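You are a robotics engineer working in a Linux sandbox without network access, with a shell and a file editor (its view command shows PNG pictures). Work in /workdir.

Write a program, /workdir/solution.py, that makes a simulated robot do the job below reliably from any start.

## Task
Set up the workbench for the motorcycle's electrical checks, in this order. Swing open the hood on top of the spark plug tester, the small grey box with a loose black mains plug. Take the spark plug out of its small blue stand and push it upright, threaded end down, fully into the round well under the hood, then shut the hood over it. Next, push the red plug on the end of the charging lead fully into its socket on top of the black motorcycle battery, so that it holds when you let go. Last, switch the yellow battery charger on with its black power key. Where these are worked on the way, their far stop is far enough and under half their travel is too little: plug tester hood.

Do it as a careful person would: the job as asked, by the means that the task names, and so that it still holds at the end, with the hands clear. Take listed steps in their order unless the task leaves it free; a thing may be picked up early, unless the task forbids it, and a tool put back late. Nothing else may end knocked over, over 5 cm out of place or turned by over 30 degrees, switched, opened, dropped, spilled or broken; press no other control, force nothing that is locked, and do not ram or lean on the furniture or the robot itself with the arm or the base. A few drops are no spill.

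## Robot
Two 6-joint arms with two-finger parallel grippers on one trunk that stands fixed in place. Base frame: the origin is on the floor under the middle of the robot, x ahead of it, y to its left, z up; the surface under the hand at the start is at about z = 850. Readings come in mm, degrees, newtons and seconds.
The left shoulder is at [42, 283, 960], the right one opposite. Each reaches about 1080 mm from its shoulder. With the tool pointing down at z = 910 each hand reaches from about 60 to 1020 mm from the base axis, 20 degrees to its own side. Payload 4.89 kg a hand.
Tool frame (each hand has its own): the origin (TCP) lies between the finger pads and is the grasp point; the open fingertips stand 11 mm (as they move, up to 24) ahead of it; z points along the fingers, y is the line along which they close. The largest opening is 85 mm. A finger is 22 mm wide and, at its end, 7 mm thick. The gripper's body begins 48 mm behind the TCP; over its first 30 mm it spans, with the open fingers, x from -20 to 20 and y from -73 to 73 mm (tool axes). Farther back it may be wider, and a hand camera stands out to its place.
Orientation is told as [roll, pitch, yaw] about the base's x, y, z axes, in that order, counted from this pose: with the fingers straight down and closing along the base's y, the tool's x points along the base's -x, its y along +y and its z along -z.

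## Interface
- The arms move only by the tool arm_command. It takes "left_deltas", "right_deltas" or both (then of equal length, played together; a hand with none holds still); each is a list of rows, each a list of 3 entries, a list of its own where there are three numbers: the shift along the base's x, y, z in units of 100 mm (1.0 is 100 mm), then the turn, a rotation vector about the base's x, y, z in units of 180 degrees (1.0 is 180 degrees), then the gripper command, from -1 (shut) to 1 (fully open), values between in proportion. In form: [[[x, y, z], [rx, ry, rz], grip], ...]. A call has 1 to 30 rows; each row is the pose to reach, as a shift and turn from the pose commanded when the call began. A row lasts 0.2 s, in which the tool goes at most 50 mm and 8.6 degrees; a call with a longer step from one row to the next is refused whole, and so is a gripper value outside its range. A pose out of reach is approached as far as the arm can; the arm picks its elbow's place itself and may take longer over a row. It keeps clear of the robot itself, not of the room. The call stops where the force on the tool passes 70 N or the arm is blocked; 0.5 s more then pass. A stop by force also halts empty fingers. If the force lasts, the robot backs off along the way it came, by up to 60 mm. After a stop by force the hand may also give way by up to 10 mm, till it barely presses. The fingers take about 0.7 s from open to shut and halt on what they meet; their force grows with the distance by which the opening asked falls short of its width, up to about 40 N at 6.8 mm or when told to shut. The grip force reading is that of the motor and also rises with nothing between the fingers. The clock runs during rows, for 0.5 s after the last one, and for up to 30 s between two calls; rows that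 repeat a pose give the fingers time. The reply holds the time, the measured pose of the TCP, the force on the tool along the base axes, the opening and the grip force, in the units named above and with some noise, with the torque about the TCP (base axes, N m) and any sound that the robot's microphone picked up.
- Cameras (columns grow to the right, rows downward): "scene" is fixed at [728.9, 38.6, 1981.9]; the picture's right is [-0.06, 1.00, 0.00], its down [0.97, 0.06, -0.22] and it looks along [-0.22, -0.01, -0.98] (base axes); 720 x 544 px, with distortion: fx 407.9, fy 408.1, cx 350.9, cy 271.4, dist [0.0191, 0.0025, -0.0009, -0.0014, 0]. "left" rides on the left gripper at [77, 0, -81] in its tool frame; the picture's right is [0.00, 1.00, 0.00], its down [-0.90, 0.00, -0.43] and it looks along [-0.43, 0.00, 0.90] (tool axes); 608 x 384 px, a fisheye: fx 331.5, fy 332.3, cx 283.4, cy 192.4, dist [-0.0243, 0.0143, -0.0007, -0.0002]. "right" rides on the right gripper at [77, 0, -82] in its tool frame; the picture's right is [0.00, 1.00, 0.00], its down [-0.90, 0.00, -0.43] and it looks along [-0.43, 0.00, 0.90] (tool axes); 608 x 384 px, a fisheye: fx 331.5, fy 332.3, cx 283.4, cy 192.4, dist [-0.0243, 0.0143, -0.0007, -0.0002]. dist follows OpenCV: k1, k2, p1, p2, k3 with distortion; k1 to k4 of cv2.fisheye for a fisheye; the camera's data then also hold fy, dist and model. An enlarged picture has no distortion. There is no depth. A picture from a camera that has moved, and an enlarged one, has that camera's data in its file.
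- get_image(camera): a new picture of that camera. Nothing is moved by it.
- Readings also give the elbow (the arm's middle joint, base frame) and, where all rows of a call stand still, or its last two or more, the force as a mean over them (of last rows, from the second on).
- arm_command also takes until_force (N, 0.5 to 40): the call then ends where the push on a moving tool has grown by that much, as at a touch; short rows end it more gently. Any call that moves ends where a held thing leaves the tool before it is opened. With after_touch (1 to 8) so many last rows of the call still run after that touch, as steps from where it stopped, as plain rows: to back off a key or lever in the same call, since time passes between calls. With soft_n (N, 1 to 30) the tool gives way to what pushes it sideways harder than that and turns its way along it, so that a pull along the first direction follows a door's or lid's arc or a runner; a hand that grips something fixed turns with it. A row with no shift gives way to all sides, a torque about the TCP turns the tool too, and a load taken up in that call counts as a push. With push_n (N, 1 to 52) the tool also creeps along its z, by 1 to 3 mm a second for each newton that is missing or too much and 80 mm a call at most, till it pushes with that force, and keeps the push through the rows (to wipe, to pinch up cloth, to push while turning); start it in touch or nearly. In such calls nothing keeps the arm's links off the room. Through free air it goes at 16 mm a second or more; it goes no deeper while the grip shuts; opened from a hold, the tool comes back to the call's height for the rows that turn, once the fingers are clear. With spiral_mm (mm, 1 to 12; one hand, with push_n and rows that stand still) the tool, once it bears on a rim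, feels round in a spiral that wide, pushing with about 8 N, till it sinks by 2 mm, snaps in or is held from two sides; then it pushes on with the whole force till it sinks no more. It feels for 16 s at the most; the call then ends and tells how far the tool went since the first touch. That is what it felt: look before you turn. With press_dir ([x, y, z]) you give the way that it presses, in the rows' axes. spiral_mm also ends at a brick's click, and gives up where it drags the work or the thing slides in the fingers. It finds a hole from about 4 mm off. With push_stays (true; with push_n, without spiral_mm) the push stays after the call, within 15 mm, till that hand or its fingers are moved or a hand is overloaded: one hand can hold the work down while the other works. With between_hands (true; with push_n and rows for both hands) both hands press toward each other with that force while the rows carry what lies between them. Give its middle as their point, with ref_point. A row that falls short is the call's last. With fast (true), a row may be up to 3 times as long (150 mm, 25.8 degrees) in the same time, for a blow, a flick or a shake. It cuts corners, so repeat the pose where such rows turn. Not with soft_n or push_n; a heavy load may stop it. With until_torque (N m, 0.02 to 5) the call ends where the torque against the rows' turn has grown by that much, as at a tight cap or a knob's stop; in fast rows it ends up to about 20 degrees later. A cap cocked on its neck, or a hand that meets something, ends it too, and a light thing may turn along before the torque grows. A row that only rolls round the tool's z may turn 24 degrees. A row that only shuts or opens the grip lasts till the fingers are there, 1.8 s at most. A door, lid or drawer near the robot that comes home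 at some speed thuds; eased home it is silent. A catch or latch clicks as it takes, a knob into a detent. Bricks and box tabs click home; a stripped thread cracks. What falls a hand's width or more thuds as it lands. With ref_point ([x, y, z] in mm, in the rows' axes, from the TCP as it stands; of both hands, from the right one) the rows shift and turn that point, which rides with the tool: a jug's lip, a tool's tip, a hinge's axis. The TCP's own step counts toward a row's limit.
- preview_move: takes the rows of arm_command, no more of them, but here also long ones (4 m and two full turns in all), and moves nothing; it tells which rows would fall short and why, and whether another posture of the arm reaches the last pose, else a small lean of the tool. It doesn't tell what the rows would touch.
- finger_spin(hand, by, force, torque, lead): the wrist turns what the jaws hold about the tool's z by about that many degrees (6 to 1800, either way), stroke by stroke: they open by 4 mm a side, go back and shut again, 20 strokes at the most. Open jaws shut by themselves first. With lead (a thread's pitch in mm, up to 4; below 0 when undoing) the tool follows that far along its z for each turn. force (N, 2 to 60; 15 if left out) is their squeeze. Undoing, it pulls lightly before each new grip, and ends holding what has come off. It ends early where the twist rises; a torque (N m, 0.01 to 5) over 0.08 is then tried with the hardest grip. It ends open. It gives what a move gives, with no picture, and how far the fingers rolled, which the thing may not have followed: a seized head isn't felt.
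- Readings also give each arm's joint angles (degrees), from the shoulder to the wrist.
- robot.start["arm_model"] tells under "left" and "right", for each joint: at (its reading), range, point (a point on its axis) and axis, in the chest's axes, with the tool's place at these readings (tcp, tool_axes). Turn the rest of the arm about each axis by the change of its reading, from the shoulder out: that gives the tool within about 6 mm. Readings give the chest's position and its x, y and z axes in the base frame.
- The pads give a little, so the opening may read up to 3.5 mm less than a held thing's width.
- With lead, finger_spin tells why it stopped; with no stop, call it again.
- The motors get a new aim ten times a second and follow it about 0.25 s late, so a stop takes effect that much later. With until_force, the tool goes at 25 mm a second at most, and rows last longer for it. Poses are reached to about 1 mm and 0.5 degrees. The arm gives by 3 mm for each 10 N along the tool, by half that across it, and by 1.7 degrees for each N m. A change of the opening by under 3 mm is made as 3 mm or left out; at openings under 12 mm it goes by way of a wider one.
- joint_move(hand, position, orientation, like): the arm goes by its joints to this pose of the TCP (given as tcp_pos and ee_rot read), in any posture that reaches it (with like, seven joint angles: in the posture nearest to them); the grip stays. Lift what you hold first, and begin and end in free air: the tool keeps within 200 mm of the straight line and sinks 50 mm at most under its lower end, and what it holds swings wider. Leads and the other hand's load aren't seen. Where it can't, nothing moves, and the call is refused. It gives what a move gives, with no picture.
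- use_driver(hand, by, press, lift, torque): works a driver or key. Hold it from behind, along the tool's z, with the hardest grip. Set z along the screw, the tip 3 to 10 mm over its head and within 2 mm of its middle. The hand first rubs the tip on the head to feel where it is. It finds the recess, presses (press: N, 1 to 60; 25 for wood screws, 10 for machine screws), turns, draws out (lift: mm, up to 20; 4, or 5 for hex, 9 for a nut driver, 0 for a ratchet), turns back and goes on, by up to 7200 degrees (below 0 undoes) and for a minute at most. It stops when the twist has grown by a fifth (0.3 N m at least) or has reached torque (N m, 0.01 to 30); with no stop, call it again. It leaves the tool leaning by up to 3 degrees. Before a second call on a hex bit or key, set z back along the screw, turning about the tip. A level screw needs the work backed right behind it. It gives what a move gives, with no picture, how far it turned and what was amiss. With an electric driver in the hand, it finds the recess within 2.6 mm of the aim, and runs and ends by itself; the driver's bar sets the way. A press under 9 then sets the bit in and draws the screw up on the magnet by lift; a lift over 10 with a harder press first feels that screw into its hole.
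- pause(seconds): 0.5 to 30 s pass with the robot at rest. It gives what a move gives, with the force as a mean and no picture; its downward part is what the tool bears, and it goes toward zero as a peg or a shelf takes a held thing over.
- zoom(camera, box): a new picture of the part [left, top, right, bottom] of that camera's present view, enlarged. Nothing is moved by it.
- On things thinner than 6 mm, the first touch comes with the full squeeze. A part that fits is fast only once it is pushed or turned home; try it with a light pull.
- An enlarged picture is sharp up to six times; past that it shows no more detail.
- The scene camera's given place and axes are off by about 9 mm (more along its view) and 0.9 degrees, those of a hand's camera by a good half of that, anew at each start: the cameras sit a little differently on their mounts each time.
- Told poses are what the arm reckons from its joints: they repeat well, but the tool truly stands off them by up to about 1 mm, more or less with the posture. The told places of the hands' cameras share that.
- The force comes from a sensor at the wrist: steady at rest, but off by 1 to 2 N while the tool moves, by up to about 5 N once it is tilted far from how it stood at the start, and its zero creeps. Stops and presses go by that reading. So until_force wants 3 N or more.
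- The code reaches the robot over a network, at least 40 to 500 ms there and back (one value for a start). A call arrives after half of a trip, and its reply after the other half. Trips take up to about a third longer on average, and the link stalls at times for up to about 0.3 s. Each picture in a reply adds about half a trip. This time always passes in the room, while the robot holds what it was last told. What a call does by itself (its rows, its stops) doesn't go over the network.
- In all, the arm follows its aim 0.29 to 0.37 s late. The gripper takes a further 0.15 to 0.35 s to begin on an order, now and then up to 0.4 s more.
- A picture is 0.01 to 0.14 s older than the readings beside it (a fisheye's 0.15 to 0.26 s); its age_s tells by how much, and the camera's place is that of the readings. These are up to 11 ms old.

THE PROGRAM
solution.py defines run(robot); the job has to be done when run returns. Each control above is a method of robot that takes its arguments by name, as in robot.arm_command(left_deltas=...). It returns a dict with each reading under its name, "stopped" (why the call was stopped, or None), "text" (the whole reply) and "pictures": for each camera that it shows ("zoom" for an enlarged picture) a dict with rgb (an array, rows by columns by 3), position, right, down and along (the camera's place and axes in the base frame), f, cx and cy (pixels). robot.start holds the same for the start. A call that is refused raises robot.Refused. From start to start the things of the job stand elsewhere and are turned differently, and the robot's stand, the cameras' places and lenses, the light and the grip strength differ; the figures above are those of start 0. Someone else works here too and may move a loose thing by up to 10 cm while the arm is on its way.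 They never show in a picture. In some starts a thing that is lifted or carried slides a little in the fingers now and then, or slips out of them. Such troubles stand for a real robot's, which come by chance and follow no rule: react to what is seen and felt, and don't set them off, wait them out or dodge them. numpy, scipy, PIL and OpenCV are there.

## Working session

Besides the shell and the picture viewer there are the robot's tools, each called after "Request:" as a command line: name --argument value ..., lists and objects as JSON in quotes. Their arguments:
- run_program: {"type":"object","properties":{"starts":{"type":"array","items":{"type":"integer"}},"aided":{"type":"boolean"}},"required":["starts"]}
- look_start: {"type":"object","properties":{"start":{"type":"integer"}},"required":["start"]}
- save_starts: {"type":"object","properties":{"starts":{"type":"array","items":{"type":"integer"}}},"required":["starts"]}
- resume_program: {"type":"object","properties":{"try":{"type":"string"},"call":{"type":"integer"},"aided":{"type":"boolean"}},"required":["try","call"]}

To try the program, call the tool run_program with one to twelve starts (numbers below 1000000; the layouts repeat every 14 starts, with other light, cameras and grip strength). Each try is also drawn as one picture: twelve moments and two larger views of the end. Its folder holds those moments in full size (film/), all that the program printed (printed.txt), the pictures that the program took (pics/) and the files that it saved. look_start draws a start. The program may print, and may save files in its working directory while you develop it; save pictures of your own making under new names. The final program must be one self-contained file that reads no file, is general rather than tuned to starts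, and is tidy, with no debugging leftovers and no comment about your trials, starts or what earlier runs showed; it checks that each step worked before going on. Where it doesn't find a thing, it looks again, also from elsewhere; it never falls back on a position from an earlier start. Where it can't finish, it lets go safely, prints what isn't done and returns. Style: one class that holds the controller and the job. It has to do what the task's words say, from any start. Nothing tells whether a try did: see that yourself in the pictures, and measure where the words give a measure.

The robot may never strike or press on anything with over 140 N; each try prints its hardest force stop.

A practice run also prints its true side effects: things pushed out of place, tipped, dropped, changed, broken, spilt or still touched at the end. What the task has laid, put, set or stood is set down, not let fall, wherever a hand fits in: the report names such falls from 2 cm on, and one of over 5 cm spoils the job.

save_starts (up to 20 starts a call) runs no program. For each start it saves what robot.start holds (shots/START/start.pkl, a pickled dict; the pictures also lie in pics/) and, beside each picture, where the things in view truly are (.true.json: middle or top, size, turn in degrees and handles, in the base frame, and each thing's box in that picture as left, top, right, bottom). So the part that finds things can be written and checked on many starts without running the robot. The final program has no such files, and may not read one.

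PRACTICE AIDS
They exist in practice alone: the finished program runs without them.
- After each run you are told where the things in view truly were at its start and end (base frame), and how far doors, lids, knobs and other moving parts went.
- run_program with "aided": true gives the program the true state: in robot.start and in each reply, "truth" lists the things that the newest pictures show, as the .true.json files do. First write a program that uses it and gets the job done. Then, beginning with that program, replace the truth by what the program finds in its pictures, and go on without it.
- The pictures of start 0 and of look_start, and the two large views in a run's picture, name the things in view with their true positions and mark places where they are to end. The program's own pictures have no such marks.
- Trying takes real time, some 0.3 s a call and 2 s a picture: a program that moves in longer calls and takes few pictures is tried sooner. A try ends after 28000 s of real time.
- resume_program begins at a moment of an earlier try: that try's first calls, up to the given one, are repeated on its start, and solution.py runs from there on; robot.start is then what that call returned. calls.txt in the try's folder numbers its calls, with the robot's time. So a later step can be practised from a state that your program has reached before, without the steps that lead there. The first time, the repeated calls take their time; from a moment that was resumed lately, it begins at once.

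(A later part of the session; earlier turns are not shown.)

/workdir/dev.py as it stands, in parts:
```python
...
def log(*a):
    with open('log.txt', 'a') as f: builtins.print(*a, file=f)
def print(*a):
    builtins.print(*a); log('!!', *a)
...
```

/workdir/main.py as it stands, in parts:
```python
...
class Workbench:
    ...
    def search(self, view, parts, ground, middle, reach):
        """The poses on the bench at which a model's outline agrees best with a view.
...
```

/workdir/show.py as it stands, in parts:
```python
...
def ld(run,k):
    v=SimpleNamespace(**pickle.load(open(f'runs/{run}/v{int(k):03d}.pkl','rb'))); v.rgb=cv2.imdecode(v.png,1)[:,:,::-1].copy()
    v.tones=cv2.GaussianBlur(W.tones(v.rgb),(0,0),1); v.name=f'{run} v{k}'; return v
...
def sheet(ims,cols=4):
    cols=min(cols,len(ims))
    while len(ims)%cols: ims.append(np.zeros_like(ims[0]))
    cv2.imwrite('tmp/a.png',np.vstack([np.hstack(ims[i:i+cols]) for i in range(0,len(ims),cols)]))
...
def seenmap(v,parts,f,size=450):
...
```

Request:
run_program --starts '[2004,2007,1,6,8,11]' --aided true

```text
start 2004: the program ran to its end; ended at 632 s after 388 calls; force stops 0; side effects: none; picture: runs/039_start2004/film.png
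truly, at the start (base frame, mm): plug tester hood middle [385.0, -100.0, 973.0], turned to -0.0 degrees (shut 0.0, open 80.0); spark plug middle [420.0, 143.0, 896.0], turned -90.0 degrees; motorcycle battery middle [690.0, 87.0, 921.0], turned -179.0 degrees; charger power key middle [935.0, 58.0, 924.0], slid to -0.0 (shut 0.0, open 2.0); plug test key middle [310.0, -149.0, 911.0], slid to -0.0 (shut 0.0, open 2.0); spark plug tester middle [364.0, -100.0, 889.0], turned -90.0 degrees; spark plug tester cord middle [391.0, -209.0, 868.0]; spark plug tester plug middle [440.0, -250.0, 871.0], turned -90.0 degrees
truly, at the end (base frame, mm): plug tester hood middle [490.0, -101.0, 975.0], turned to 80.0 degrees (shut 0.0, open 80.0); spark plug middle [401.0, -101.0, 951.0], turned -72.0 degrees; plug tester well top [401.0, -101.0, 910.0], turned -90.0 degrees; motorcycle battery middle [690.0, 87.0, 921.0], turned -179.0 degrees; charger power key middle [935.0, 58.0, 924.0], slid to -0.0 (shut 0.0, open 2.0); high tension contact middle [510.0, -101.0, 963.0], slid to -0.0 (shut 0.0, open 5.0); spark plug tester middle [365.0, -100.0, 889.0], turned -90.0 degrees; plug test key middle [310.0, -149.0, 911.0], slid to -0.0 (shut 0.0, open 2.0); spark plug tester cord middle [391.0, -209.0, 868.0]; spark plug tester plug middle [440.0, -250.0, 871.0], turned -90.0 degrees; sponge middle [530.0, -255.0, 866.0]; spark plug stand middle [420.0, 120.0, 861.0], turned -90.0 degrees; wire brush middle [625.0, -160.0, 870.0], turned -90.0 degrees; spanner middle [580.0, 70.0, 854.0], turned -90.0 degrees; front sprocket middle [700.0, -120.0, 854.0], turned -90.0 degrees; float bowl middle [700.0, -228.0, 867.0], turned -80.0 degrees
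truly, parts that move: plug tester hood turns from 0 (shut) to 80 (open) degrees: -0 at the start, -0 to 80 on the way, 80 at the end; charger power key slides from 0 (shut) to 2 (open) mm: -0 at the start, -0 to -0 on the way, -0 at the end; plug test key slides from 0 (shut) to 2 (open) mm: -0 at the start, -0 to -0 on the way, -0 at the end; press ram slides from 0 (shut) to 36 (open) mm: 0 at the start, 0 to 0 on the way, 0 at the end; bronze bush slides from 0 (shut) to 26 (open) mm: 0 at the start, 0 to 0 on the way, 0 at the end; bath start key slides from 0 (shut) to 2 (open) mm: -0 at the start, -0 to -0 on the way, -0 at the end; bath timer dial turns from 0 (shut) to 90 (open) degrees: 0 at the start, 0 to 0 on the way, 0 at the end; high tension contact slides from 0 (shut) to 5 (open) mm: -0 at the start, -0 to -0 on the way, -0 at the end
Could not plug: the spark plug has caught on the rim
Could not plug: the spark plug has caught on the rim
Could not plug: the spark plug has caught on the rim
Could not plug: the spark plug has caught on the rim
Could not plug: the spark plug has caught on the rim

start 2007: the program ran to its end; ended at 857 s after 548 calls; force stops 0; side effects: none; picture: runs/039_start2007/film.png
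truly, at the start (base frame, mm): plug tester hood middle [385.0, -50.0, 973.0], turned to -0.0 degrees (shut 0.0, open 80.0); spark plug middle [420.0, 193.0, 896.0], turned -90.0 degrees; plug tester well top [400.0, -50.0, 910.0], turned -90.0 degrees; motorcycle battery middle [657.0, 165.0, 921.0], turned 88.0 degrees; charger power key middle [935.0, 108.0, 924.0], slid to -0.0 (shut 0.0, open 2.0); plug test key middle [310.0, -99.0, 911.0], slid to -0.0 (shut 0.0, open 2.0); spark plug tester middle [364.0, -50.0, 889.0], turned -90.0 degrees; spark plug tester cord middle [391.0, -159.0, 868.0]; spark plug tester plug middle [440.0, -200.0, 871.0], turned -90.0 degrees; spark plug stand middle [420.0, 170.0, 861.0], turned -90.0 degrees; sponge middle [530.0, -205.0, 866.0]; copper paste tin middle [525.0, 260.0, 863.0], turned -90.0 degrees
truly, at the end (base frame, mm): plug tester hood middle [489.0, -50.0, 975.0], turned to 80.0 degrees (shut 0.0, open 80.0); spark plug middle [401.0, -50.0, 951.0], turned -75.0 degrees; plug tester well top [401.0, -50.0, 910.0], turned -90.0 degrees; motorcycle battery middle [657.0, 165.0, 921.0], turned 88.0 degrees; charger power key middle [935.0, 108.0, 924.0], slid to -0.0 (shut 0.0, open 2.0); high tension contact middle [510.0, -50.0, 963.0], slid to -0.0 (shut 0.0, open 5.0); spark plug tester middle [365.0, -50.0, 889.0], turned -90.0 degrees; plug test key middle [311.0, -99.0, 911.0], slid to -0.0 (shut 0.0, open 2.0); spark plug tester cord middle [391.0, -159.0, 868.0]; spark plug tester plug middle [440.0, -200.0, 871.0], turned -90.0 degrees; sponge middle [530.0, -205.0, 866.0]; spark plug stand middle [420.0, 170.0, 861.0], turned -90.0 degrees; wire brush middle [625.0, -110.0, 870.0], turned -90.0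 degrees; spanner middle [580.0, 120.0, 854.0], turned -90.0 degrees; front sprocket middle [700.0, -70.0, 854.0], turned -90.0 degrees; float bowl middle [700.0, -178.0, 867.0], turned -80.0 degrees
truly, parts that move: plug tester hood turns from 0 (shut) to 80 (open) degrees: -0 at the start, -0 to 80 on the way, 80 at the end; charger power key slides from 0 (shut) to 2 (open) mm: -0 at the start, -0 to -0 on the way, -0 at the end; plug test key slides from 0 (shut) to 2 (open) mm: -0 at the start, -0 to -0 on the way, -0 at the end; bronze bush slides from 0 (shut) to 26 (open) mm: 0 at the start, 0 to 0 on the way, 0 at the end; press ram slides from 0 (shut) to 36 (open) mm: 0 at the start, 0 to 0 on the way, 0 at the end; press lever turns from 0 (shut) to 114 (open) degrees: 0 at the start, 0 to 0 on the way, 0 at the end; bath timer dial turns from 0 (shut) to 90 (open) degrees: 0 at the start, 0 to 0 on the way, 0 at the end; bath start key slides from 0 (shut) to 2 (open) mm: -0 at the start, -0 to -0 on the way, -0 at the end
Could not plug: the spark plug has caught on the rim
Could not plug: the spark plug has caught on the rim
Could not plug: the spark plug has caught on the rim
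Could not plug: the spark plug has caught on the rim
Could not plug: the spark plug has caught on the rim
Could not plug: the spark plug has caught on the rim
Could not plug: the spark plug has caught on the rim
Could not plug: the spark plug has caught on the rim
Could not plug: the spark plug has caught on the rim
Could not plug: the spark plug has caught on the rim

start 1: the program ran to its end; ended at 509 s after 338 calls; force stops 0; side effects: none; picture: runs/039_start1/film.png
truly, at the start (base frame, mm): plug tester hood middle [385.0, -50.0, 973.0], turned to -0.0 degrees (shut 0.0, open 80.0); spark plug middle [420.0, 193.0, 896.0], turned -90.0 degrees; plug tester well top [400.0, -50.0, 910.0], turned -90.0 degrees; motorcycle battery middle [684.0, 176.0, 921.0], turned 89.0 degrees; charger power key middle [935.0, 108.0, 924.0], slid to -0.0 (shut 0.0, open 2.0); plug test key middle [310.0, -99.0, 911.0], slid to -0.0 (shut 0.0, open 2.0); spark plug tester plug middle [440.0, -200.0, 871.0], turned -90.0 degrees; spark plug tester middle [364.0, -50.0, 889.0], turned -90.0 degrees; spark plug tester cord middle [391.0, -159.0, 868.0]; sponge middle [530.0, -205.0, 866.0]; wire brush middle [625.0, -110.0, 870.0], turned -90.0 degrees; float bowl middle [700.0, -178.0, 867.0], turned -80.0 degrees; front sprocket middle [700.0, -70.0, 854.0], turned -90.0 degrees; spark plug stand middle [420.0, 170.0, 861.0], turned -90.0 degrees; copper paste tin middle [525.0, 260.0, 863.0], turned -90.0 degrees; spanner middle [580.0, 120.0, 854.0], turned -90.0 degrees
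truly, at the end (base frame, mm): plug tester hood middle [490.0, -51.0, 975.0], turned to 80.0 degrees (shut 0.0, open 80.0); spark plug middle [400.0, -50.0, 951.0], turned -104.0 degrees; plug tester well top [401.0, -50.0, 910.0], turned -90.0 degrees; motorcycle battery middle [684.0, 176.0, 921.0], turned 89.0 degrees; charger power key middle [935.0, 108.0, 924.0], slid to -0.0 (shut 0.0, open 2.0); high tension contact middle [510.0, -51.0, 963.0], slid to -0.0 (shut 0.0, open 5.0); spark plug tester middle [365.0, -50.0, 889.0], turned -90.0 degrees; plug test key middle [310.0, -99.0, 911.0], slid to -0.0 (shut 0.0, open 2.0); spark plug tester cord middle [391.0, -159.0, 868.0]; spark plug tester plug middle [440.0, -200.0, 871.0], turned -90.0 degrees; sponge middle [530.0, -205.0, 866.0]; spark plug stand middle [420.0, 170.0, 861.0], turned -90.0 degrees; wire brush middle [625.0, -110.0, 870.0], turned -90.0 degrees; spanner middle [580.0, 120.0, 854.0], turned -90.0 degrees; front sprocket middle [700.0, -70.0, 854.0], turned -90.0 degrees; float bowl middle [700.0, -178.0, 867.0], turned -80.0 degrees
truly, parts that move: plug tester hood turns from 0 (shut) to 80 (open) degrees: -0 at the start, -0 to 80 on the way, 80 at the end; charger power key slides from 0 (shut) to 2 (open) mm: -0 at the start, -0 to -0 on the way, -0 at the end; plug test key slides from 0 (shut) to 2 (open) mm: -0 at the start, -0 to -0 on the way, -0 at the end; bronze bush slides from 0 (shut) to 26 (open) mm: 0 at the start, 0 to 0 on the way, 0 at the end; press ram slides from 0 (shut) to 36 (open) mm: 0 at the start, 0 to 0 on the way, 0 at the end; press lever turns from 0 (shut) to 114 (open) degrees: 0 at the start, 0 to 0 on the way, 0 at the end; bath timer dial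 turns from 0 (shut) to 90 (open) degrees: 0 at the start, 0 to 0 on the way, 0 at the end; bath start key slides from 0 (shut) to 2 (open) mm: -0 at the start, -0 to -0 on the way, -0 at the end
Could not plug: the spark plug has caught on the rim
Could not plug: the spark plug has caught on the rim
Could not plug: the spark plug has caught on the rim

start 6: the program ran to its end; ended at 524 s after 340 calls; force stops 0; side effects: none; picture: runs/039_start6/film.png
truly, at the start (base frame, mm): plug tester hood middle [385.0, -50.0, 973.0], turned to -0.0 degrees (shut 0.0, open 80.0); spark plug middle [420.0, 193.0, 896.0], turned -90.0 degrees; plug tester well top [400.0, -50.0, 910.0], turned -90.0 degrees; motorcycle battery middle [697.0, 158.0, 921.0], turned -91.0 degrees; charger power key middle [935.0, 108.0, 924.0], slid to -0.0 (shut 0.0, open 2.0); plug test key middle [310.0, -99.0, 911.0], slid to -0.0 (shut 0.0, open 2.0); copper paste tin middle [525.0, 260.0, 863.0], turned -90.0 degrees; spark plug tester middle [364.0, -50.0, 889.0], turned -90.0 degrees; spark plug tester plug middle [440.0, -200.0, 871.0], turned -90.0 degrees; spark plug tester cord middle [391.0, -159.0, 868.0]; radiator cap middle [635.0, 330.0, 856.0], turned -90.0 degrees; bronze bush middle [720.0, 350.0, 890.0], slid to 0.0 (shut 0.0, open 26.0); spark plug stand middle [420.0, 170.0, 861.0], turned -90.0 degrees
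truly, at the end (base frame, mm): plug tester hood middle [489.0, -50.0, 975.0], turned to 80.0 degrees (shut 0.0, open 80.0); spark plug middle [402.0, -50.0, 951.0], turned -100.0 degrees; plug tester well top [400.0, -50.0, 910.0], turned -90.0 degrees; motorcycle battery middle [697.0, 158.0, 921.0], turned -91.0 degrees; charger power key middle [935.0, 108.0, 924.0], slid to -0.0 (shut 0.0, open 2.0); high tension contact middle [510.0, -50.0, 963.0], slid to -0.0 (shut 0.0, open 5.0); spark plug tester plug middle [440.0, -200.0, 871.0], turned -90.0 degrees; spark plug tester cord middle [391.0, -159.0, 868.0]; spark plug tester middle [364.0, -50.0, 889.0], turned -90.0 degrees; plug test key middle [310.0, -99.0, 911.0], slid to -0.0 (shut 0.0, open 2.0); sponge middle [530.0, -205.0, 866.0]; wire brush middle [625.0, -110.0, 870.0], turned -90.0 degrees; float bowl middle [700.0, -178.0, 867.0], turned -80.0 degrees; front sprocket middle [700.0, -70.0, 854.0], turned -90.0 degrees; spanner middle [580.0, 120.0, 854.0], turned -90.0 degrees; brake disc middle [570.0, -370.0, 852.0], turned -90.0 degrees
truly, parts that move: plug tester hood turns from 0 (shut) to 80 (open) degrees: -0 at the start, -0 to 80 on the way, 80 at the end; charger power key slides from 0 (shut) to 2 (open) mm: -0 at the start, -0 to -0 on the way, -0 at the end; plug test key slides from 0 (shut) to 2 (open) mm: -0 at the start, -0 to -0 on the way, -0 at the end; bronze bush slides from 0 (shut) to 26 (open) mm: 0 at the start, 0 to 0 on the way, 0 at the end; press ram slides from 0 (shut) to 36 (open) mm: 0 at the start, 0 to 0 on the way, 0 at the end; press lever turns from 0 (shut) to 114 (open) degrees: 0 at the start, 0 to 0 on the way, 0 at the end; bath timer dial turns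 from 0 (shut) to 90 (open) degrees: 0 at the start, 0 to 0 on the way, 0 at the end; bath start key slides from 0 (shut) to 2 (open) mm: -0 at the start, -0 to -0 on the way, -0 at the end
Could not plug: the spark plug has caught on the rim
Could not plug: the spark plug has caught on the rim
Could not plug: the spark plug has caught on the rim

start 8: the program ran to its end; ended at 585 s after 365 calls; force stops 0; side effects: none; picture: runs/039_start8/film.png
truly, at the start (base frame, mm): plug tester hood middle [385.0, 0.0, 973.0], turned to -0.0 degrees (shut 0.0, open 80.0); spark plug middle [420.0, 242.0, 896.0], turned -90.0 degrees; plug tester well top [400.0, 0.0, 910.0], turned -90.0 degrees; motorcycle battery middle [681.0, 233.0, 921.0], turned -103.0 degrees; charger power key middle [935.0, 158.0, 924.0], slid to -0.0 (shut 0.0, open 2.0); plug test key middle [310.0, -49.0, 911.0], slid to -0.0 (shut 0.0, open 2.0); spark plug tester middle [364.0, 0.0, 889.0], turned -90.0 degrees; spark plug tester plug middle [440.0, -150.0, 871.0], turned -90.0 degrees; spark plug tester cord middle [391.0, -109.0, 868.0]; copper paste tin middle [525.0, 310.0, 863.0], turned -90.0 degrees; sponge middle [530.0, -155.0, 866.0]; spark plug stand middle [420.0, 220.0, 861.0], turned -90.0 degrees
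truly, at the end (base frame, mm): plug tester hood middle [489.0, -1.0, 975.0], turned to 80.0 degrees (shut 0.0, open 80.0); spark plug middle [401.0, -1.0, 951.0], turned -74.0 degrees; plug tester well top [400.0, -1.0, 910.0], turned -90.0 degrees; motorcycle battery middle [681.0, 233.0, 921.0], turned -103.0 degrees; charger power key middle [935.0, 158.0, 924.0], slid to -0.0 (shut 0.0, open 2.0); high tension contact middle [510.0, -1.0, 963.0], slid to -0.0 (shut 0.0, open 5.0); spark plug tester middle [364.0, 0.0, 889.0], turned -90.0 degrees; plug test key middle [310.0, -49.0, 911.0], slid to -0.0 (shut 0.0, open 2.0); spark plug tester cord middle [391.0, -109.0, 868.0]; spark plug tester plug middle [440.0, -150.0, 871.0], turned -90.0 degrees; sponge middle [530.0, -155.0, 866.0]; wire brush middle [625.0, -60.0, 870.0], turned -90.0 degrees; spark plug stand middle [420.0, 220.0, 861.0], turned -90.0 degrees; spanner middle [580.0, 170.0, 854.0], turned -90.0 degrees; front sprocket middle [700.0, -20.0, 854.0], turned -90.0 degrees; float bowl middle [700.0, -128.0, 867.0], turned -80.0 degrees
truly, parts that move: plug tester hood turns from 0 (shut) to 80 (open) degrees: -0 at the start, -0 to 80 on the way, 80 at the end; charger power key slides from 0 (shut) to 2 (open) mm: -0 at the start, -0 to -0 on the way, -0 at the end; plug test key slides from 0 (shut) to 2 (open) mm: -0 at the start, -0 to -0 on the way, -0 at the end; bronze bush slides from 0 (shut) to 26 (open) mm: 0 at the start, 0 to 0 on the way, 0 at the end; press ram slides from 0 (shut) to 36 (open) mm: 0 at the start, 0 to 0 on the way, 0 at the end; press lever turns from 0 (shut) to 114 (open) degrees: 0 at the start, 0 to 0 on the way, 0 at the end; bath timer dial turns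 from 0 (shut) to 90 (open) degrees: 0 at the start, 0 to 0 on the way, 0 at the end; bath start key slides from 0 (shut) to 2 (open) mm: -0 at the start, -0 to -0 on the way, -0 at the end
Could not plug: the spark plug has caught on the rim
Could not plug: the spark plug has caught on the rim
Could not plug: the spark plug has caught on the rim
Could not plug: the spark plug has caught on the rim

start 11: the program ran to its end; ended at 581 s after 407 calls; force stops 0; side effects: spark plug is still touched; picture: runs/039_start11/film.png
truly, at the start (base frame, mm): plug tester hood middle [385.0, -50.0, 973.0], turned to -0.0 degrees (shut 0.0, open 80.0); spark plug middle [420.0, 192.0, 896.0], turned -90.0 degrees; motorcycle battery middle [685.0, 150.0, 921.0], turned -178.0 degrees; charger power key middle [935.0, 108.0, 924.0], slid to -0.0 (shut 0.0, open 2.0); plug test key middle [310.0, -99.0, 911.0], slid to -0.0 (shut 0.0, open 2.0); spark plug tester plug middle [440.0, -200.0, 871.0], turned -90.0 degrees; spark plug tester middle [364.0, -50.0, 889.0], turned -90.0 degrees; spark plug tester cord middle [391.0, -159.0, 868.0]; sponge middle [530.0, -205.0, 866.0]; wire brush middle [625.0, -110.0, 870.0], turned -90.0 degrees; spark plug stand middle [420.0, 170.0, 861.0], turned -90.0 degrees; copper paste tin middle [525.0, 260.0, 863.0], turned -90.0 degrees; float bowl middle [700.0, -178.0, 867.0], turned -80.0 degrees; front sprocket middle [700.0, -70.0, 854.0], turned -90.0 degrees; spanner middle [580.0, 120.0, 854.0], turned -90.0 degrees
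truly, at the end (base frame, mm): plug tester hood middle [489.0, -50.0, 975.0], turned to 80.0 degrees (shut 0.0, open 80.0); spark plug middle [397.0, -51.0, 952.0], turned -75.0 degrees; plug tester well top [401.0, -50.0, 910.0], turned -90.0 degrees; motorcycle battery middle [685.0, 150.0, 921.0], turned -178.0 degrees; charger power key middle [935.0, 108.0, 924.0], slid to -0.0 (shut 0.0, open 2.0); spark plug tester middle [365.0, -50.0, 889.0], turned -90.0 degrees; high tension contact middle [510.0, -50.0, 963.0], slid to -0.0 (shut 0.0, open 5.0); plug test key middle [311.0, -99.0, 911.0], slid to -0.0 (shut 0.0, open 2.0); spark plug tester cord middle [391.0, -159.0, 868.0]; spark plug tester plug middle [440.0, -200.0, 871.0], turned -90.0 degrees; sponge middle [530.0, -205.0, 866.0]; spark plug stand middle [420.0, 170.0, 861.0], turned -90.0 degrees; wire brush middle [625.0, -110.0, 870.0], turned -90.0 degrees; spanner middle [580.0, 120.0, 854.0], turned -90.0 degrees; front sprocket middle [700.0, -70.0, 854.0], turned -90.0 degrees; float bowl middle [700.0, -178.0, 867.0], turned -80.0 degrees
truly, parts that move: plug tester hood turns from 0 (shut) to 80 (open) degrees: -0 at the start, -0 to 80 on the way, 80 at the end; charger power key slides from 0 (shut) to 2 (open) mm: -0 at the start, -0 to -0 on the way, -0 at the end; plug test key slides from 0 (shut) to 2 (open) mm: -0 at the start, -0 to -0 on the way, -0 at the end; bronze bush slides from 0 (shut) to 26 (open) mm: 0 at the start, 0 to 0 on the way, 0 at the end; press ram slides from 0 (shut) to 36 (open) mm: 0 at the start, 0 to 0 on the way, 0 at the end; press lever turns from 0 (shut) to 114 (open) degrees: 0 at the start, 0 to 0 on the way, 0 at the end; bath timer dial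 turns from 0 (shut) to 90 (open) degrees: 0 at the start, 0 to 0 on the way, 0 at the end; bath start key slides from 0 (shut) to 2 (open) mm: -0 at the start, -0 to -0 on the way, -0 at the end
Could not plug: the spark plug has caught on the rim
Could not plug: the spark plug has caught on the rim
Could not plug: the spark plug has caught on the rim
Could not plug: the spark plug has caught on the rim
Could not plug: the spark plug has caught on the rim
Could not plug: the spark plug has caught on the rim
Could not plug: the spark plug has caught on the rim
Could not plug: the spark plug has caught on the rim
Could not plug: the spark plug has caught on the rim
```

```bash
cd /workdir && grep -E "PIVOT|RESULT|TRUTH|hold lean|Could|PUSH|touch|check . spark" runs/039_start11/log.txt | cut -c1-150 | tail -62
```

```text
   #220 r [391.7 -52.2 989.3] [  0.3 -14.8  -0.7] F [ 0.1 -2.7  6.5] w 12.0 PUSH 
  v60 #224 check r spark plug q0.34 NO [416.3 -51.4 930.7] [145.6  21.5 -13.4] err [ 0.9  0.  -0.2] tilt 27
     hold lean 15 -> -11 [-17.5 -10.2   3.8] before err [-1.8 -0.3  0. ] tilt 27
   TRUTH None [398.0, -51.0, 968.0] 27
!! Could not plug: the spark plug has caught on the rim
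  v63 #237 check r spark plug q0.37 NO [365.4 -89.2 947.7] [148.6  -0.3   0.2] err [ 1.7  0.8 -5.3] tilt 1
     hold lean -11 -> -10 [-0.3 -0.3 -4.5] before err [ 0.9  0.6 -0.8] tilt 1
   #244 r [401.6 -50.8 989.6] [ 1.  10.3 -0.2] F [ 0.2  0.7 -0.2] w 11.7  stopped in row 14 (right hand): touch; the commanded pose now lies on 
   #247 r [398.8 -50.7 975.7] [ 0.9  7.6 -0.2] F [-0.3  1.4  1.9] w 11.7 PUSH stopped in row 12 (right hand): it sank and bears again, or is held fr
  v67 #250 check r spark plug q0.14 NO [387.8 -50.  908.6] [147.8 -10.5   6.3] err [-0.5  0.9 -3.4] tilt 4
     hold lean -10 -> -10 [-0. -0.  0.] before err [ 2.   1.  -3.6] tilt 4
   TRUTH None [397.0, -51.0, 952.0] 4
!! Could not plug: the spark plug has caught on the rim
  v70 #263 check r spark plug q0.34 NO [365.3 -89.5 950.2] [148.    0.4  -0.2] err [ 0.9  0.5 -2.8] tilt 2
     hold lean -10 -> -10 [ 0.1 -0.1 -1.8] before err [ 1.2  0.5 -1. ] tilt 2
   #270 r [401.7 -50.4 990.6] [ 0.7 10.5 -0.2] F [-0.9  0.3 -0.5] w 11.7  stopped in row 14 (right hand): touch; the commanded pose now lies on 
   #273 r [399.4 -50.8 978. ] [ 0.5  7.7 -0.1] F [-1.   0.2  2.6] w 11.7 PUSH stopped in row 12 (right hand): it sank and bears again, or is held fr
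  v74 #276 check r spark plug q0.14 NO [387.2 -50.4 910.3] [147.3 -10.3   6.7] err [-2.1  0.6 -1.7] tilt 4
     hold lean -10 -> -10 [ 0. -0.  0.] before err [ 1.7  0.7 -2.4] tilt 4
   TRUTH None [398.0, -51.0, 952.0] 4
!! Could not plug: the spark plug has caught on the rim
  v77 #289 check r spark plug q0.37 NO [365.  -89.9 953.3] [148.3   0.2  -0.3] err [ 0.8  0.  -1.7] tilt 1
     hold lean -10 -> -11 [ 0.1 -0.1  0.5] before err [ 1.1 -0.  -2.2] tilt 1
   #296 r [401.8 -50.6 991.1] [ 0.7 10.6  0.1] F [0.  0.1 0.1] w 11.7  stopped in row 14 (right hand): touch; the commanded pose now lies on 
   #299 r [399.4 -51.1 978. ] [0.8 8.  0.1] F [-0.5  1.   2.7] w 11.7 PUSH stopped in row 12 (right hand): it sank and bears again, or is held fr
  v81 #302 check r spark plug q0.14 NO [386.7 -50.3 911.5] [147.2 -10.4   6.2] err [-2.7  0.4 -0.4] tilt 4
     hold lean -11 -> -11 [-0.  0.  0.] before err [ 0.9  0.6 -1.8] tilt 4
   TRUTH None [398.0, -51.0, 952.0] 4
!! Could not plug: the spark plug has caught on the rim
  v84 #315 check r spark plug q0.36 NO [365.  -89.5 954.4] [148.    0.4  -0.6] err [0.5 0.3 0.4] tilt 2
     hold lean -11 -> -11 [0.1 0.1 2. ] before err [ 1.   0.4 -1.6] tilt 2
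   #322 r [402.9 -49.8 994.9] [ 0.3 11.4  0.1] F [-0.5  0.8 -0.1] w 11.7  stopped in row 10 (right hand): touch; the commanded pose now lies on 
   #325 r [399.4 -50.6 978. ] [ 0.9  7.8 -0.1] F [-1.1  0.7  2.5] w 11.7 PUSH stopped in row 12 (right hand): it sank and bears again, or is held fr
  v88 #328 check r spark plug q0.14 NO [387.1 -49.7 910.6] [147.  -10.1   5.8] err [-2.6 -0.1 -1.3] tilt 4
     hold lean -11 -> -11 [-0.  0.  0.] before err [ 0.5  0.  -0.6] tilt 4
   TRUTH None [398.0, -50.0, 952.0] 4
!! Could not plug: the spark plug has caught on the rim
  v91 #341 check r spark plug q0.36 NO [365.6 -89.9 952.2] [147.8   0.4  -0.6] err [ 0.1 -0.1  0.2] tilt 1
     hold lean -11 -> -12 [ 0.1  0.2 -0.2] before err [0.6 0.1 0.4] tilt 1
   #348 r [402.7 -50.5 994.3] [ 0.1 11.4 -0.1] F [-1.1  0.   0.1] w 11.7  stopped in row 10 (right hand): touch; the commanded pose now lies on 
   #351 r [399.4 -50.2 978.1] [-0.1  8.1 -0.2] F [0.1 0.2 1.7] w 11.7 PUSH stopped in row 12 (right hand): it sank and bears again, or is held fr
  v95 #354 check r spark plug q0.15 NO [386.5 -50.4 912.7] [146.7  -9.6   6.7] err [-3.2 -0.2  1.9] tilt 4
     hold lean -12 -> -12 [-0. -0.  0.] before err [-0.  -0.1 -0.1] tilt 4
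   TRUTH None [398.0, -50.0, 951.0] 4
!! Could not plug: the spark plug has caught on the rim
  v98 #367 check r spark plug q0.38 NO [365.4 -90.1 952.9] [147.8   0.7   0.1] err [-0.   0.2  0.9] tilt 0
     hold lean -12 -> -12 [0.1 0.1 0.9] before err [ 0.3  0.2 -0. ] tilt 0
   #374 r [403.3 -50.  996.6] [ 0.4 11.9 -0.2] F [-0.7  0.7 -0.4] w 11.7  stopped in row 9 (right hand): touch; the commanded pose now lies on t
   #377 r [399.2 -50.1 978.1] [-0.3  7.9 -0.1] F [-0.6  0.4  2.2] w 11.7 PUSH stopped in row 12 (right hand): it sank and bears again, or is held fr
  v102 #380 check r spark plug q0.15 NO [386.6 -50.7 912.9] [147.1  -9.    6.5] err [-3.5 -0.3  2.1] tilt 4
     hold lean -12 -> -12 [0. 0. 0.] before err [-0.6 -0.2  0.8] tilt 4
   TRUTH None [398.0, -50.0, 951.0] 4
!! Could not plug: the spark plug has caught on the rim
  v105 #393 check r spark plug q0.36 NO [365.4 -89.4 950.9] [148.  -0.   0.] err [ 0.4  0.6 -1.1] tilt 0
     hold lean -12 -> -12 [-0.2 -0.1 -1.5] before err [0.1 0.5 0.4] tilt 0
   #400 r [402.8 -50.2 995. ] [ 0.4 11.8  0.1] F [-1.3  0.7  0.4] w 11.7  stopped in row 11 (right hand): touch; the commanded pose now lies on 
   #403 r [399.1 -50.7 978.1] [0.3 8.4 0.2] F [-0.9  0.3  2.4] w 11.7 PUSH stopped in row 12 (right hand): it sank and bears again, or is held fr
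  v109 #406 check r spark plug q0.14 NO [386.8 -50.7 912.8] [147.4  -9.7   6.3] err [-1.9  0.4  1. ] tilt 5
     hold lean -12 -> -12 [-0.  0.  0.] before err [ 0.6  0.5 -1. ] tilt 5
   TRUTH None [397.0, -51.0, 952.0] 5
!! Could not plug: the spark plug has caught on the rim
RESULT False [397.0, -51.0, 952.0] 5
```

```bash
cd /workdir && grep -E "PIVOT|RESULT|TRUTH|hold lean|Could|PUSH|touch|check . spark" runs/039_start2007/log.txt | cut -c1-150 | sed -n 5,50p
```

```text
   #137 l [395.5 -51.8 993.4] [  0.3 -15.5  -0.2] F [0.6 1.  1. ] w 11.7  stopped in row 9 (left hand): touch; the commanded pose now lies on th
   #140 l [398.  -50.4 974.9] [ -0.2 -16.5   0. ] F [0.2 1.6 2.1] w 11.7 PUSH stopped in row 12 (left hand): it sank and bears again, or is held fro
  v42 #144 check l spark plug q0.26 NO [391.4 -50.9 916.7] [30.6 12.3  6.7] err [-1.8 -0.6  4.5] tilt 5
     hold lean 15 -> 15 [-0.  0.  0.] before err [ 0.2 -0.6  1.6] tilt 5
   TRUTH None [403.0, -50.0, 952.0] 5
!! Could not plug: the spark plug has caught on the rim
  v45 #157 check l spark plug q0.57  [359.6 -11.2 951.3] [29.6  4.5  2.6] err [-1.7 -0.2  2.1] tilt 5
     hold lean 15 -> 20 [-4.3  2.7 -1.1] before err [-0.2 -0.4  3.4] tilt 5
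   #164 l [395.2 -51.5 978.9] [  0.7 -20.6  -0.4] F [0.3 1.3 1.8] w 11.7  stopped in row 17 (left hand): touch; the commanded pose now lies on t
   #167 l [401.  -50.3 978.4] [  0.6 -20.3   0.6] F [-8.1  2.6  9.9] w 11.7 PUSH 
  v49 #171 check l spark plug q0.27 NO [390.9 -50.5 917.3] [30.2 17.4 10.6] err [-1.9 -0.9  3.8] tilt 12
     hold lean 20 -> 20 [-0.  0.  0.] before err [-0.4 -0.5  3.6] tilt 12
   TRUTH None [407.0, -50.0, 952.0] 12
!! Could not plug: the spark plug has caught on the rim
  v52 #184 check l spark plug q0.67  [356.  -10.7 950.9] [29.5  8.6  4.7] err [-2.1 -0.7  3.3] tilt 10
     hold lean 20 -> 30 [-8.1  4.8 -2.2] before err [ 0.3 -0.7  6.1] tilt 10
  v53 #189 check l spark plug q0.53  [365.3 -11.  951.2] [29.8 -0.6  0.1] err [-2.  -0.2  3.2] tilt 1
     hold lean 30 -> 30 [0.1 0.  0. ] before err [-1.9 -0.2  3.2] tilt 1
   #196 l [392.9 -51.5 979.1] [  0.  -30.1  -0.2] F [0.2 1.4 1.1] w 11.7  stopped in row 18 (left hand): touch; the commanded pose now lies on t
   #199 l [392.7 -51.8 979. ] [  0.  -30.3   0. ] F [-0.7  3.6 16.4] w 11.7 PUSH 
   #207 l [388.6 -48.5 978.7] [ -1.2 -30.3   3.7] F [ 2.4 -3.3 10.8] w 11.7 PUSH 
  v58 #212 check l spark plug q0.18 NO [400.8 -48.5 912.8] [35.1 -4.2 -2.9] err [-0.8 -0.5  1.6] tilt 3
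     hold lean 30 -> 30 [-0.  0.  0.] before err [-2.  -0.3  2.2] tilt 3
   TRUTH None [398.0, -48.0, 952.0] 3
!! Could not plug: the spark plug has caught on the rim
  v61 #225 check l spark plug q0.53  [370.5 -11.1 947.2] [28.8 -4.  -2.3] err [-0.8 -0.   1.1] tilt 3
     hold lean 30 -> 25 [ 4.6 -2.7 -4.5] before err [-2.7 -0.   5.7] tilt 3
   #232 l [394.1 -50.9 982.8] [  0.1 -25.2   0.1] F [0.4 1.4 2.6] w 11.7  stopped in row 18 (left hand): touch; the commanded pose now lies on t
   #235 l [393.9 -51.2 982.6] [  0.  -25.6   0.1] F [-0.6  2.8 14.2] w 11.7 PUSH 
   TRUTH True [401.0, -51.0, 952.0] 2
  v66 #248 check l spark plug q0.69  [400.1 -50.6 908.9] [30.7 -0.4  0.3] err [-0.   0.1 -1.1] tilt 0
RESULT True [400.0, -51.0, 951.0] 0
PIVOT spark plug 12.0 blind
  v69 #258 check r spark plug q0.75  [400.5 -50.2 909. ] [-0.   0.1  0.3] err [ 0.6  0.6 -1. ] tilt 0
  v72 #270 check r spark plug q0.66  [399.6 -50.6 910.8] [150.1   0.   -0. ] err [-0.4  0.4  0.8] tilt 0
   #285 r [394.8 -49.6 991.5] [  0.4 -14.8  -0.3] F [-0.9 -1.4  1.8] w 11.7  stopped in row 9 (right hand): touch; the commanded pose now lies on t
   #288 r [396.3 -47.  985.2] [  0.5 -15.    0. ] F [ 0.8 -0.4  2.7] w 11.7 PUSH 
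  v76 #291 check r spark plug q0.24 NO [431.5 -47.1 923.7] [143.6  29.7 -19.2] err [ 5.   0.5 -6.7] tilt 32
     hold lean 15 -> 15 [0. 0. 0.] before err [-1.6 -0.1 -0.5] tilt 32
   TRUTH None [403.0, -47.0, 964.0] 32
!! Could not plug: the spark plug has caught on the rim
  v79 #304 check r spark plug q0.37 NO [387.4 -90.9 948. ] [146.2  17.4 -10.2] err [ 5.4  0.7 -6.5] tilt 18
     hold lean 15 -> -5 [-18.7 -10.7  -5. ] before err [-2.3  0.   0.9] tilt 18
  v80 #309 check r spark plug q0.37 NO [365.3 -89.6 952.3] [147.6  -0.5   0.3] err [ 3.7  0.4 -8.7] tilt 2
     hold lean -5 -> -5 [-0.  -0.1 -0.3] before err [ 3.4  0.4 -8.4] tilt 2
   #316 r [397.4 -51.4 996.6] [1.6 4.6 0.5] F [-0.4 -1.   1.7] w 11.7  stopped in row 12 (right hand): touch; the commanded pose now lies on 
```

```bash
cd /workdir && python - <<'E'
from show import *
ims=[]
for r,k in (('039_start11',60),('039_start11',63),('039_start11',67),('039_start2007',42),('039_start2007',49),('039_start2007',58),('039_start2007',76),('039_start2007',80)):
    v=ld(r,k); ims.append(seenmap(v,v.best[0],v.best[4],480))
sheet(ims,4)
E
```

```text
(no output)
```

View /workdir/tmp/a.png

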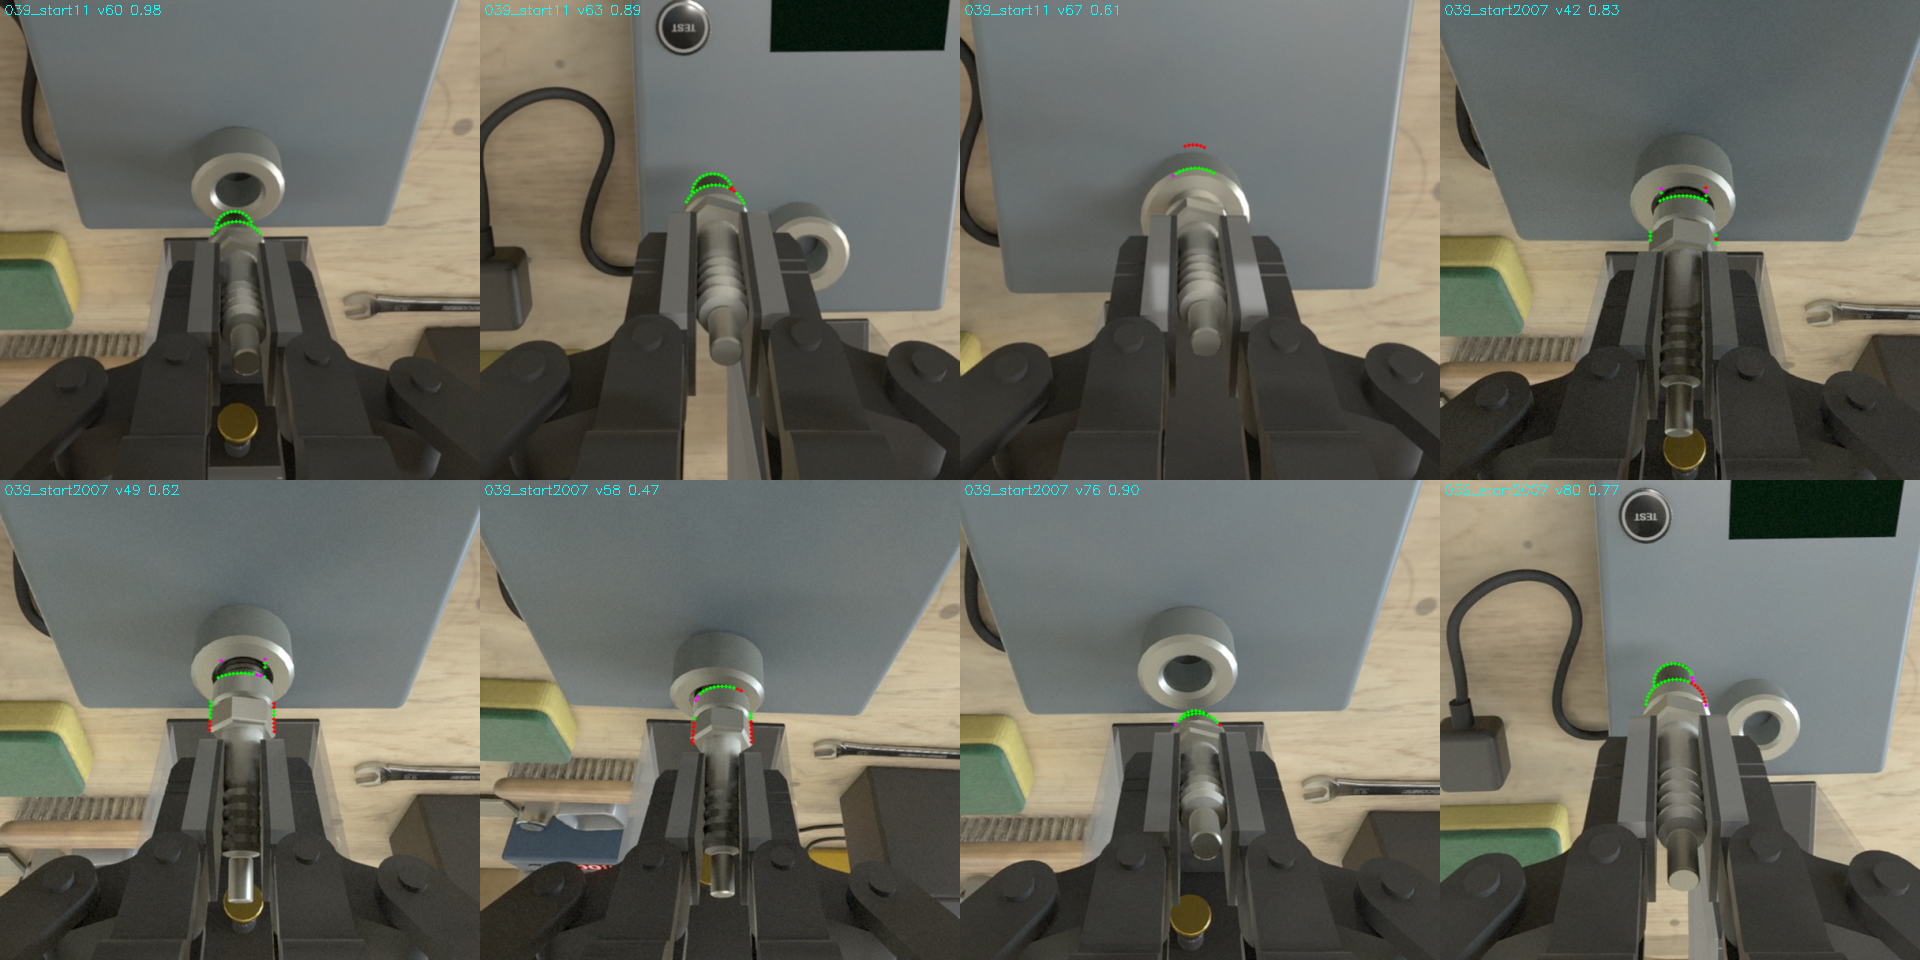

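```bash
cd /workdir && python - <<'E'
import glob,re
for f in sorted(glob.glob('runs/039_*/log.txt')):
    L=open(f).read().split('\n'); print(f)
    touch=None;P=[]
    for l in L:
        if 'PIVOT' in l: print('  ',l)
        if 'touch;' in l and ' w 1' in l: touch=l; P=[]
        if 'PUSH' in l: P.append(l)
        if 'TRUTH' in l and P:
            g=lambda s:[float(x) for x in re.search(r'\[(.*?)\]',s).group(1).split()]
            t=g(touch); print('     touch z%.1f'%t[2], *['d(%.1f %.1f %.1f)%s'%(*[a-b for a,b in zip(g(p),t)],'S' if 'sank' in p else '') for p in P], l.strip()); P=[]
E
```

```text
runs/039_start1/log.txt
   PIVOT spark plug -8.0 blind
     touch z992.4 d(3.5 0.5 -19.0)S TRUTH None [403.0, -50.0, 952.0] 4
     touch z972.9 d(-0.2 -0.4 -0.2) TRUTH True [400.0, -50.0, 951.0] 1
   PIVOT spark plug 5.1 blind
     touch z991.2 d(-0.8 -2.1 -18.8)S TRUTH None [400.0, -52.0, 951.0] 2
     touch z972.1 d(0.2 0.3 -0.2) TRUTH True [400.0, -50.0, 951.0] 0
   PIVOT spark plug 2.3 blind
     touch z989.8 d(-4.3 -1.9 -18.0) TRUTH None [397.0, -52.0, 952.0] 7
     touch z972.2 d(0.2 0.4 -0.3) TRUTH True [400.0, -50.0, 951.0] 0
runs/039_start11/log.txt
   PIVOT spark plug -11.5 blind
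     touch z992.5 d(2.4 -2.2 -19.0)S TRUTH None [402.0, -52.0, 951.0] 3
     touch z973.2 d(0.2 -0.4 -0.2) TRUTH True [400.0, -50.0, 951.0] 1
   PIVOT spark plug 10.7 blind
     touch z991.7 d(-3.8 -1.8 -2.4) TRUTH None [398.0, -51.0, 968.0] 27
     touch z989.6 d(-2.8 0.1 -13.9)S TRUTH None [397.0, -51.0, 952.0] 4
     touch z990.6 d(-2.3 -0.4 -12.6)S TRUTH None [398.0, -51.0, 952.0] 4
     touch z991.1 d(-2.4 -0.5 -13.1)S TRUTH None [398.0, -51.0, 952.0] 4
     touch z994.9 d(-3.5 -0.8 -16.9)S TRUTH None [398.0, -50.0, 952.0] 4
     touch z994.3 d(-3.3 0.3 -16.2)S TRUTH None [398.0, -50.0, 951.0] 4
     touch z996.6 d(-4.1 -0.1 -18.5)S TRUTH None [398.0, -50.0, 951.0] 4
     touch z995.0 d(-3.7 -0.5 -16.9)S TRUTH None [397.0, -51.0, 952.0] 5
runs/039_start2004/log.txt
   PIVOT spark plug -5.2 blind
     touch z992.3 d(1.8 -0.3 -18.4)S TRUTH None [401.0, -100.0, 951.0] 3
     touch z973.4 d(-0.2 -0.5 -0.2) TRUTH True [400.0, -99.0, 951.0] 0
   PIVOT spark plug 5.6 blind
     touch z992.6 d(-4.0 -0.6 -19.3)S TRUTH None [398.0, -101.0, 952.0] 3
     touch z974.6 d(-2.0 -0.7 -1.0) TRUTH None [399.0, -100.0, 951.0] 1
     touch z991.7 d(-0.2 -3.5 -17.8)S TRUTH None [402.0, -103.0, 951.0] 3
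     touch z973.7 d(0.4 0.2 -0.3) TRUTH True [402.0, -101.0, 951.0] 2
   PIVOT spark plug 4.8 blind
     touch z990.7 d(0.3 -2.0 -18.8)S TRUTH None [401.0, -102.0, 951.0] 1
     touch z972.1 d(0.3 0.4 -0.2) TRUTH True [401.0, -100.0, 951.0] 1
runs/039_start2007/log.txt
   PIVOT spark plug -5.4 blind
     touch z993.4 d(2.5 1.4 -18.5)S TRUTH None [403.0, -50.0, 952.0] 5
     touch z978.9 d(5.8 1.2 -0.5) TRUTH None [407.0, -50.0, 952.0] 12
     touch z979.1 d(-0.2 -0.3 -0.1) d(-4.3 3.0 -0.4) TRUTH None [398.0, -48.0, 952.0] 3
     touch z982.8 d(-0.2 -0.3 -0.2) TRUTH True [401.0, -51.0, 952.0] 2
   PIVOT spark plug 12.0 blind
     touch z991.5 d(1.5 2.6 -6.3) TRUTH None [403.0, -47.0, 964.0] 32
     touch z996.6 d(4.3 -1.2 -19.2)S TRUTH None [401.0, -52.0, 952.0] 3
     touch z996.1 d(-0.7 0.1 -0.9) TRUTH None [395.0, -50.0, 970.0] 2
     touch z1001.9 d(3.7 -1.6 -19.8)S TRUTH None [400.0, -51.0, 951.0] 2
     touch z1001.1 d(0.6 -0.1 -0.9) TRUTH None [396.0, -51.0, 970.0] 4
     touch z1000.4 d(-0.2 0.1 -0.9) TRUTH None [395.0, -51.0, 970.0] 2
     touch z980.7 d(0.3 0.3 -0.2) TRUTH True [400.0, -50.0, 951.0] 1
   PIVOT spark plug 3.3 blind
     touch z991.7 d(-1.5 -1.9 -19.1)S TRUTH None [400.0, -51.0, 952.0] 0
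     touch z974.6 d(0.2 0.4 -0.1) TRUTH True [401.0, -50.0, 952.0] 1
runs/039_start6/log.txt
   PIVOT spark plug -10.4 blind
     touch z991.6 d(2.5 -2.6 -18.6)S TRUTH None [402.0, -52.0, 952.0] 4
     touch z972.6 d(0.0 -0.4 -0.2) TRUTH True [400.0, -51.0, 951.0] 1
   PIVOT spark plug 6.3 blind
     touch z992.2 d(-2.9 -0.1 -18.8)S TRUTH None [399.0, -49.0, 951.0] 4
     touch z974.1 d(0.2 0.3 -0.2) TRUTH True [401.0, -50.0, 952.0] 2
   PIVOT spark plug 4.2 blind
     touch z992.1 d(-1.0 -1.9 -19.3)S TRUTH None [401.0, -52.0, 951.0] 1
     touch z972.8 d(-0.1 0.1 -0.2) TRUTH True [402.0, -50.0, 951.0] 1
runs/039_start8/log.txt
   PIVOT spark plug -8.7 blind
     touch z992.1 d(2.0 -2.2 -19.1)S TRUTH None [402.0, -3.0, 952.0] 3
     touch z972.6 d(0.1 -0.8 -0.3) TRUTH True [401.0, -1.0, 951.0] 1
   PIVOT spark plug 8.1 blind
     touch z991.2 d(-1.4 2.5 -1.1) TRUTH None [401.0, 3.0, 970.0] 11
     touch z991.4 d(1.1 0.6 -19.0)S TRUTH None [399.0, 0.0, 951.0] 1
     touch z991.3 d(4.4 -1.3 -19.3)S TRUTH None [401.0, -2.0, 951.0] 2
     touch z971.8 d(0.0 0.3 -0.2) TRUTH True [399.0, 0.0, 951.0] 1
   PIVOT spark plug 2.5 blind
     touch z972.7 d(0.8 0.0 -0.4) TRUTH True [400.0, -1.0, 951.0] 1
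```

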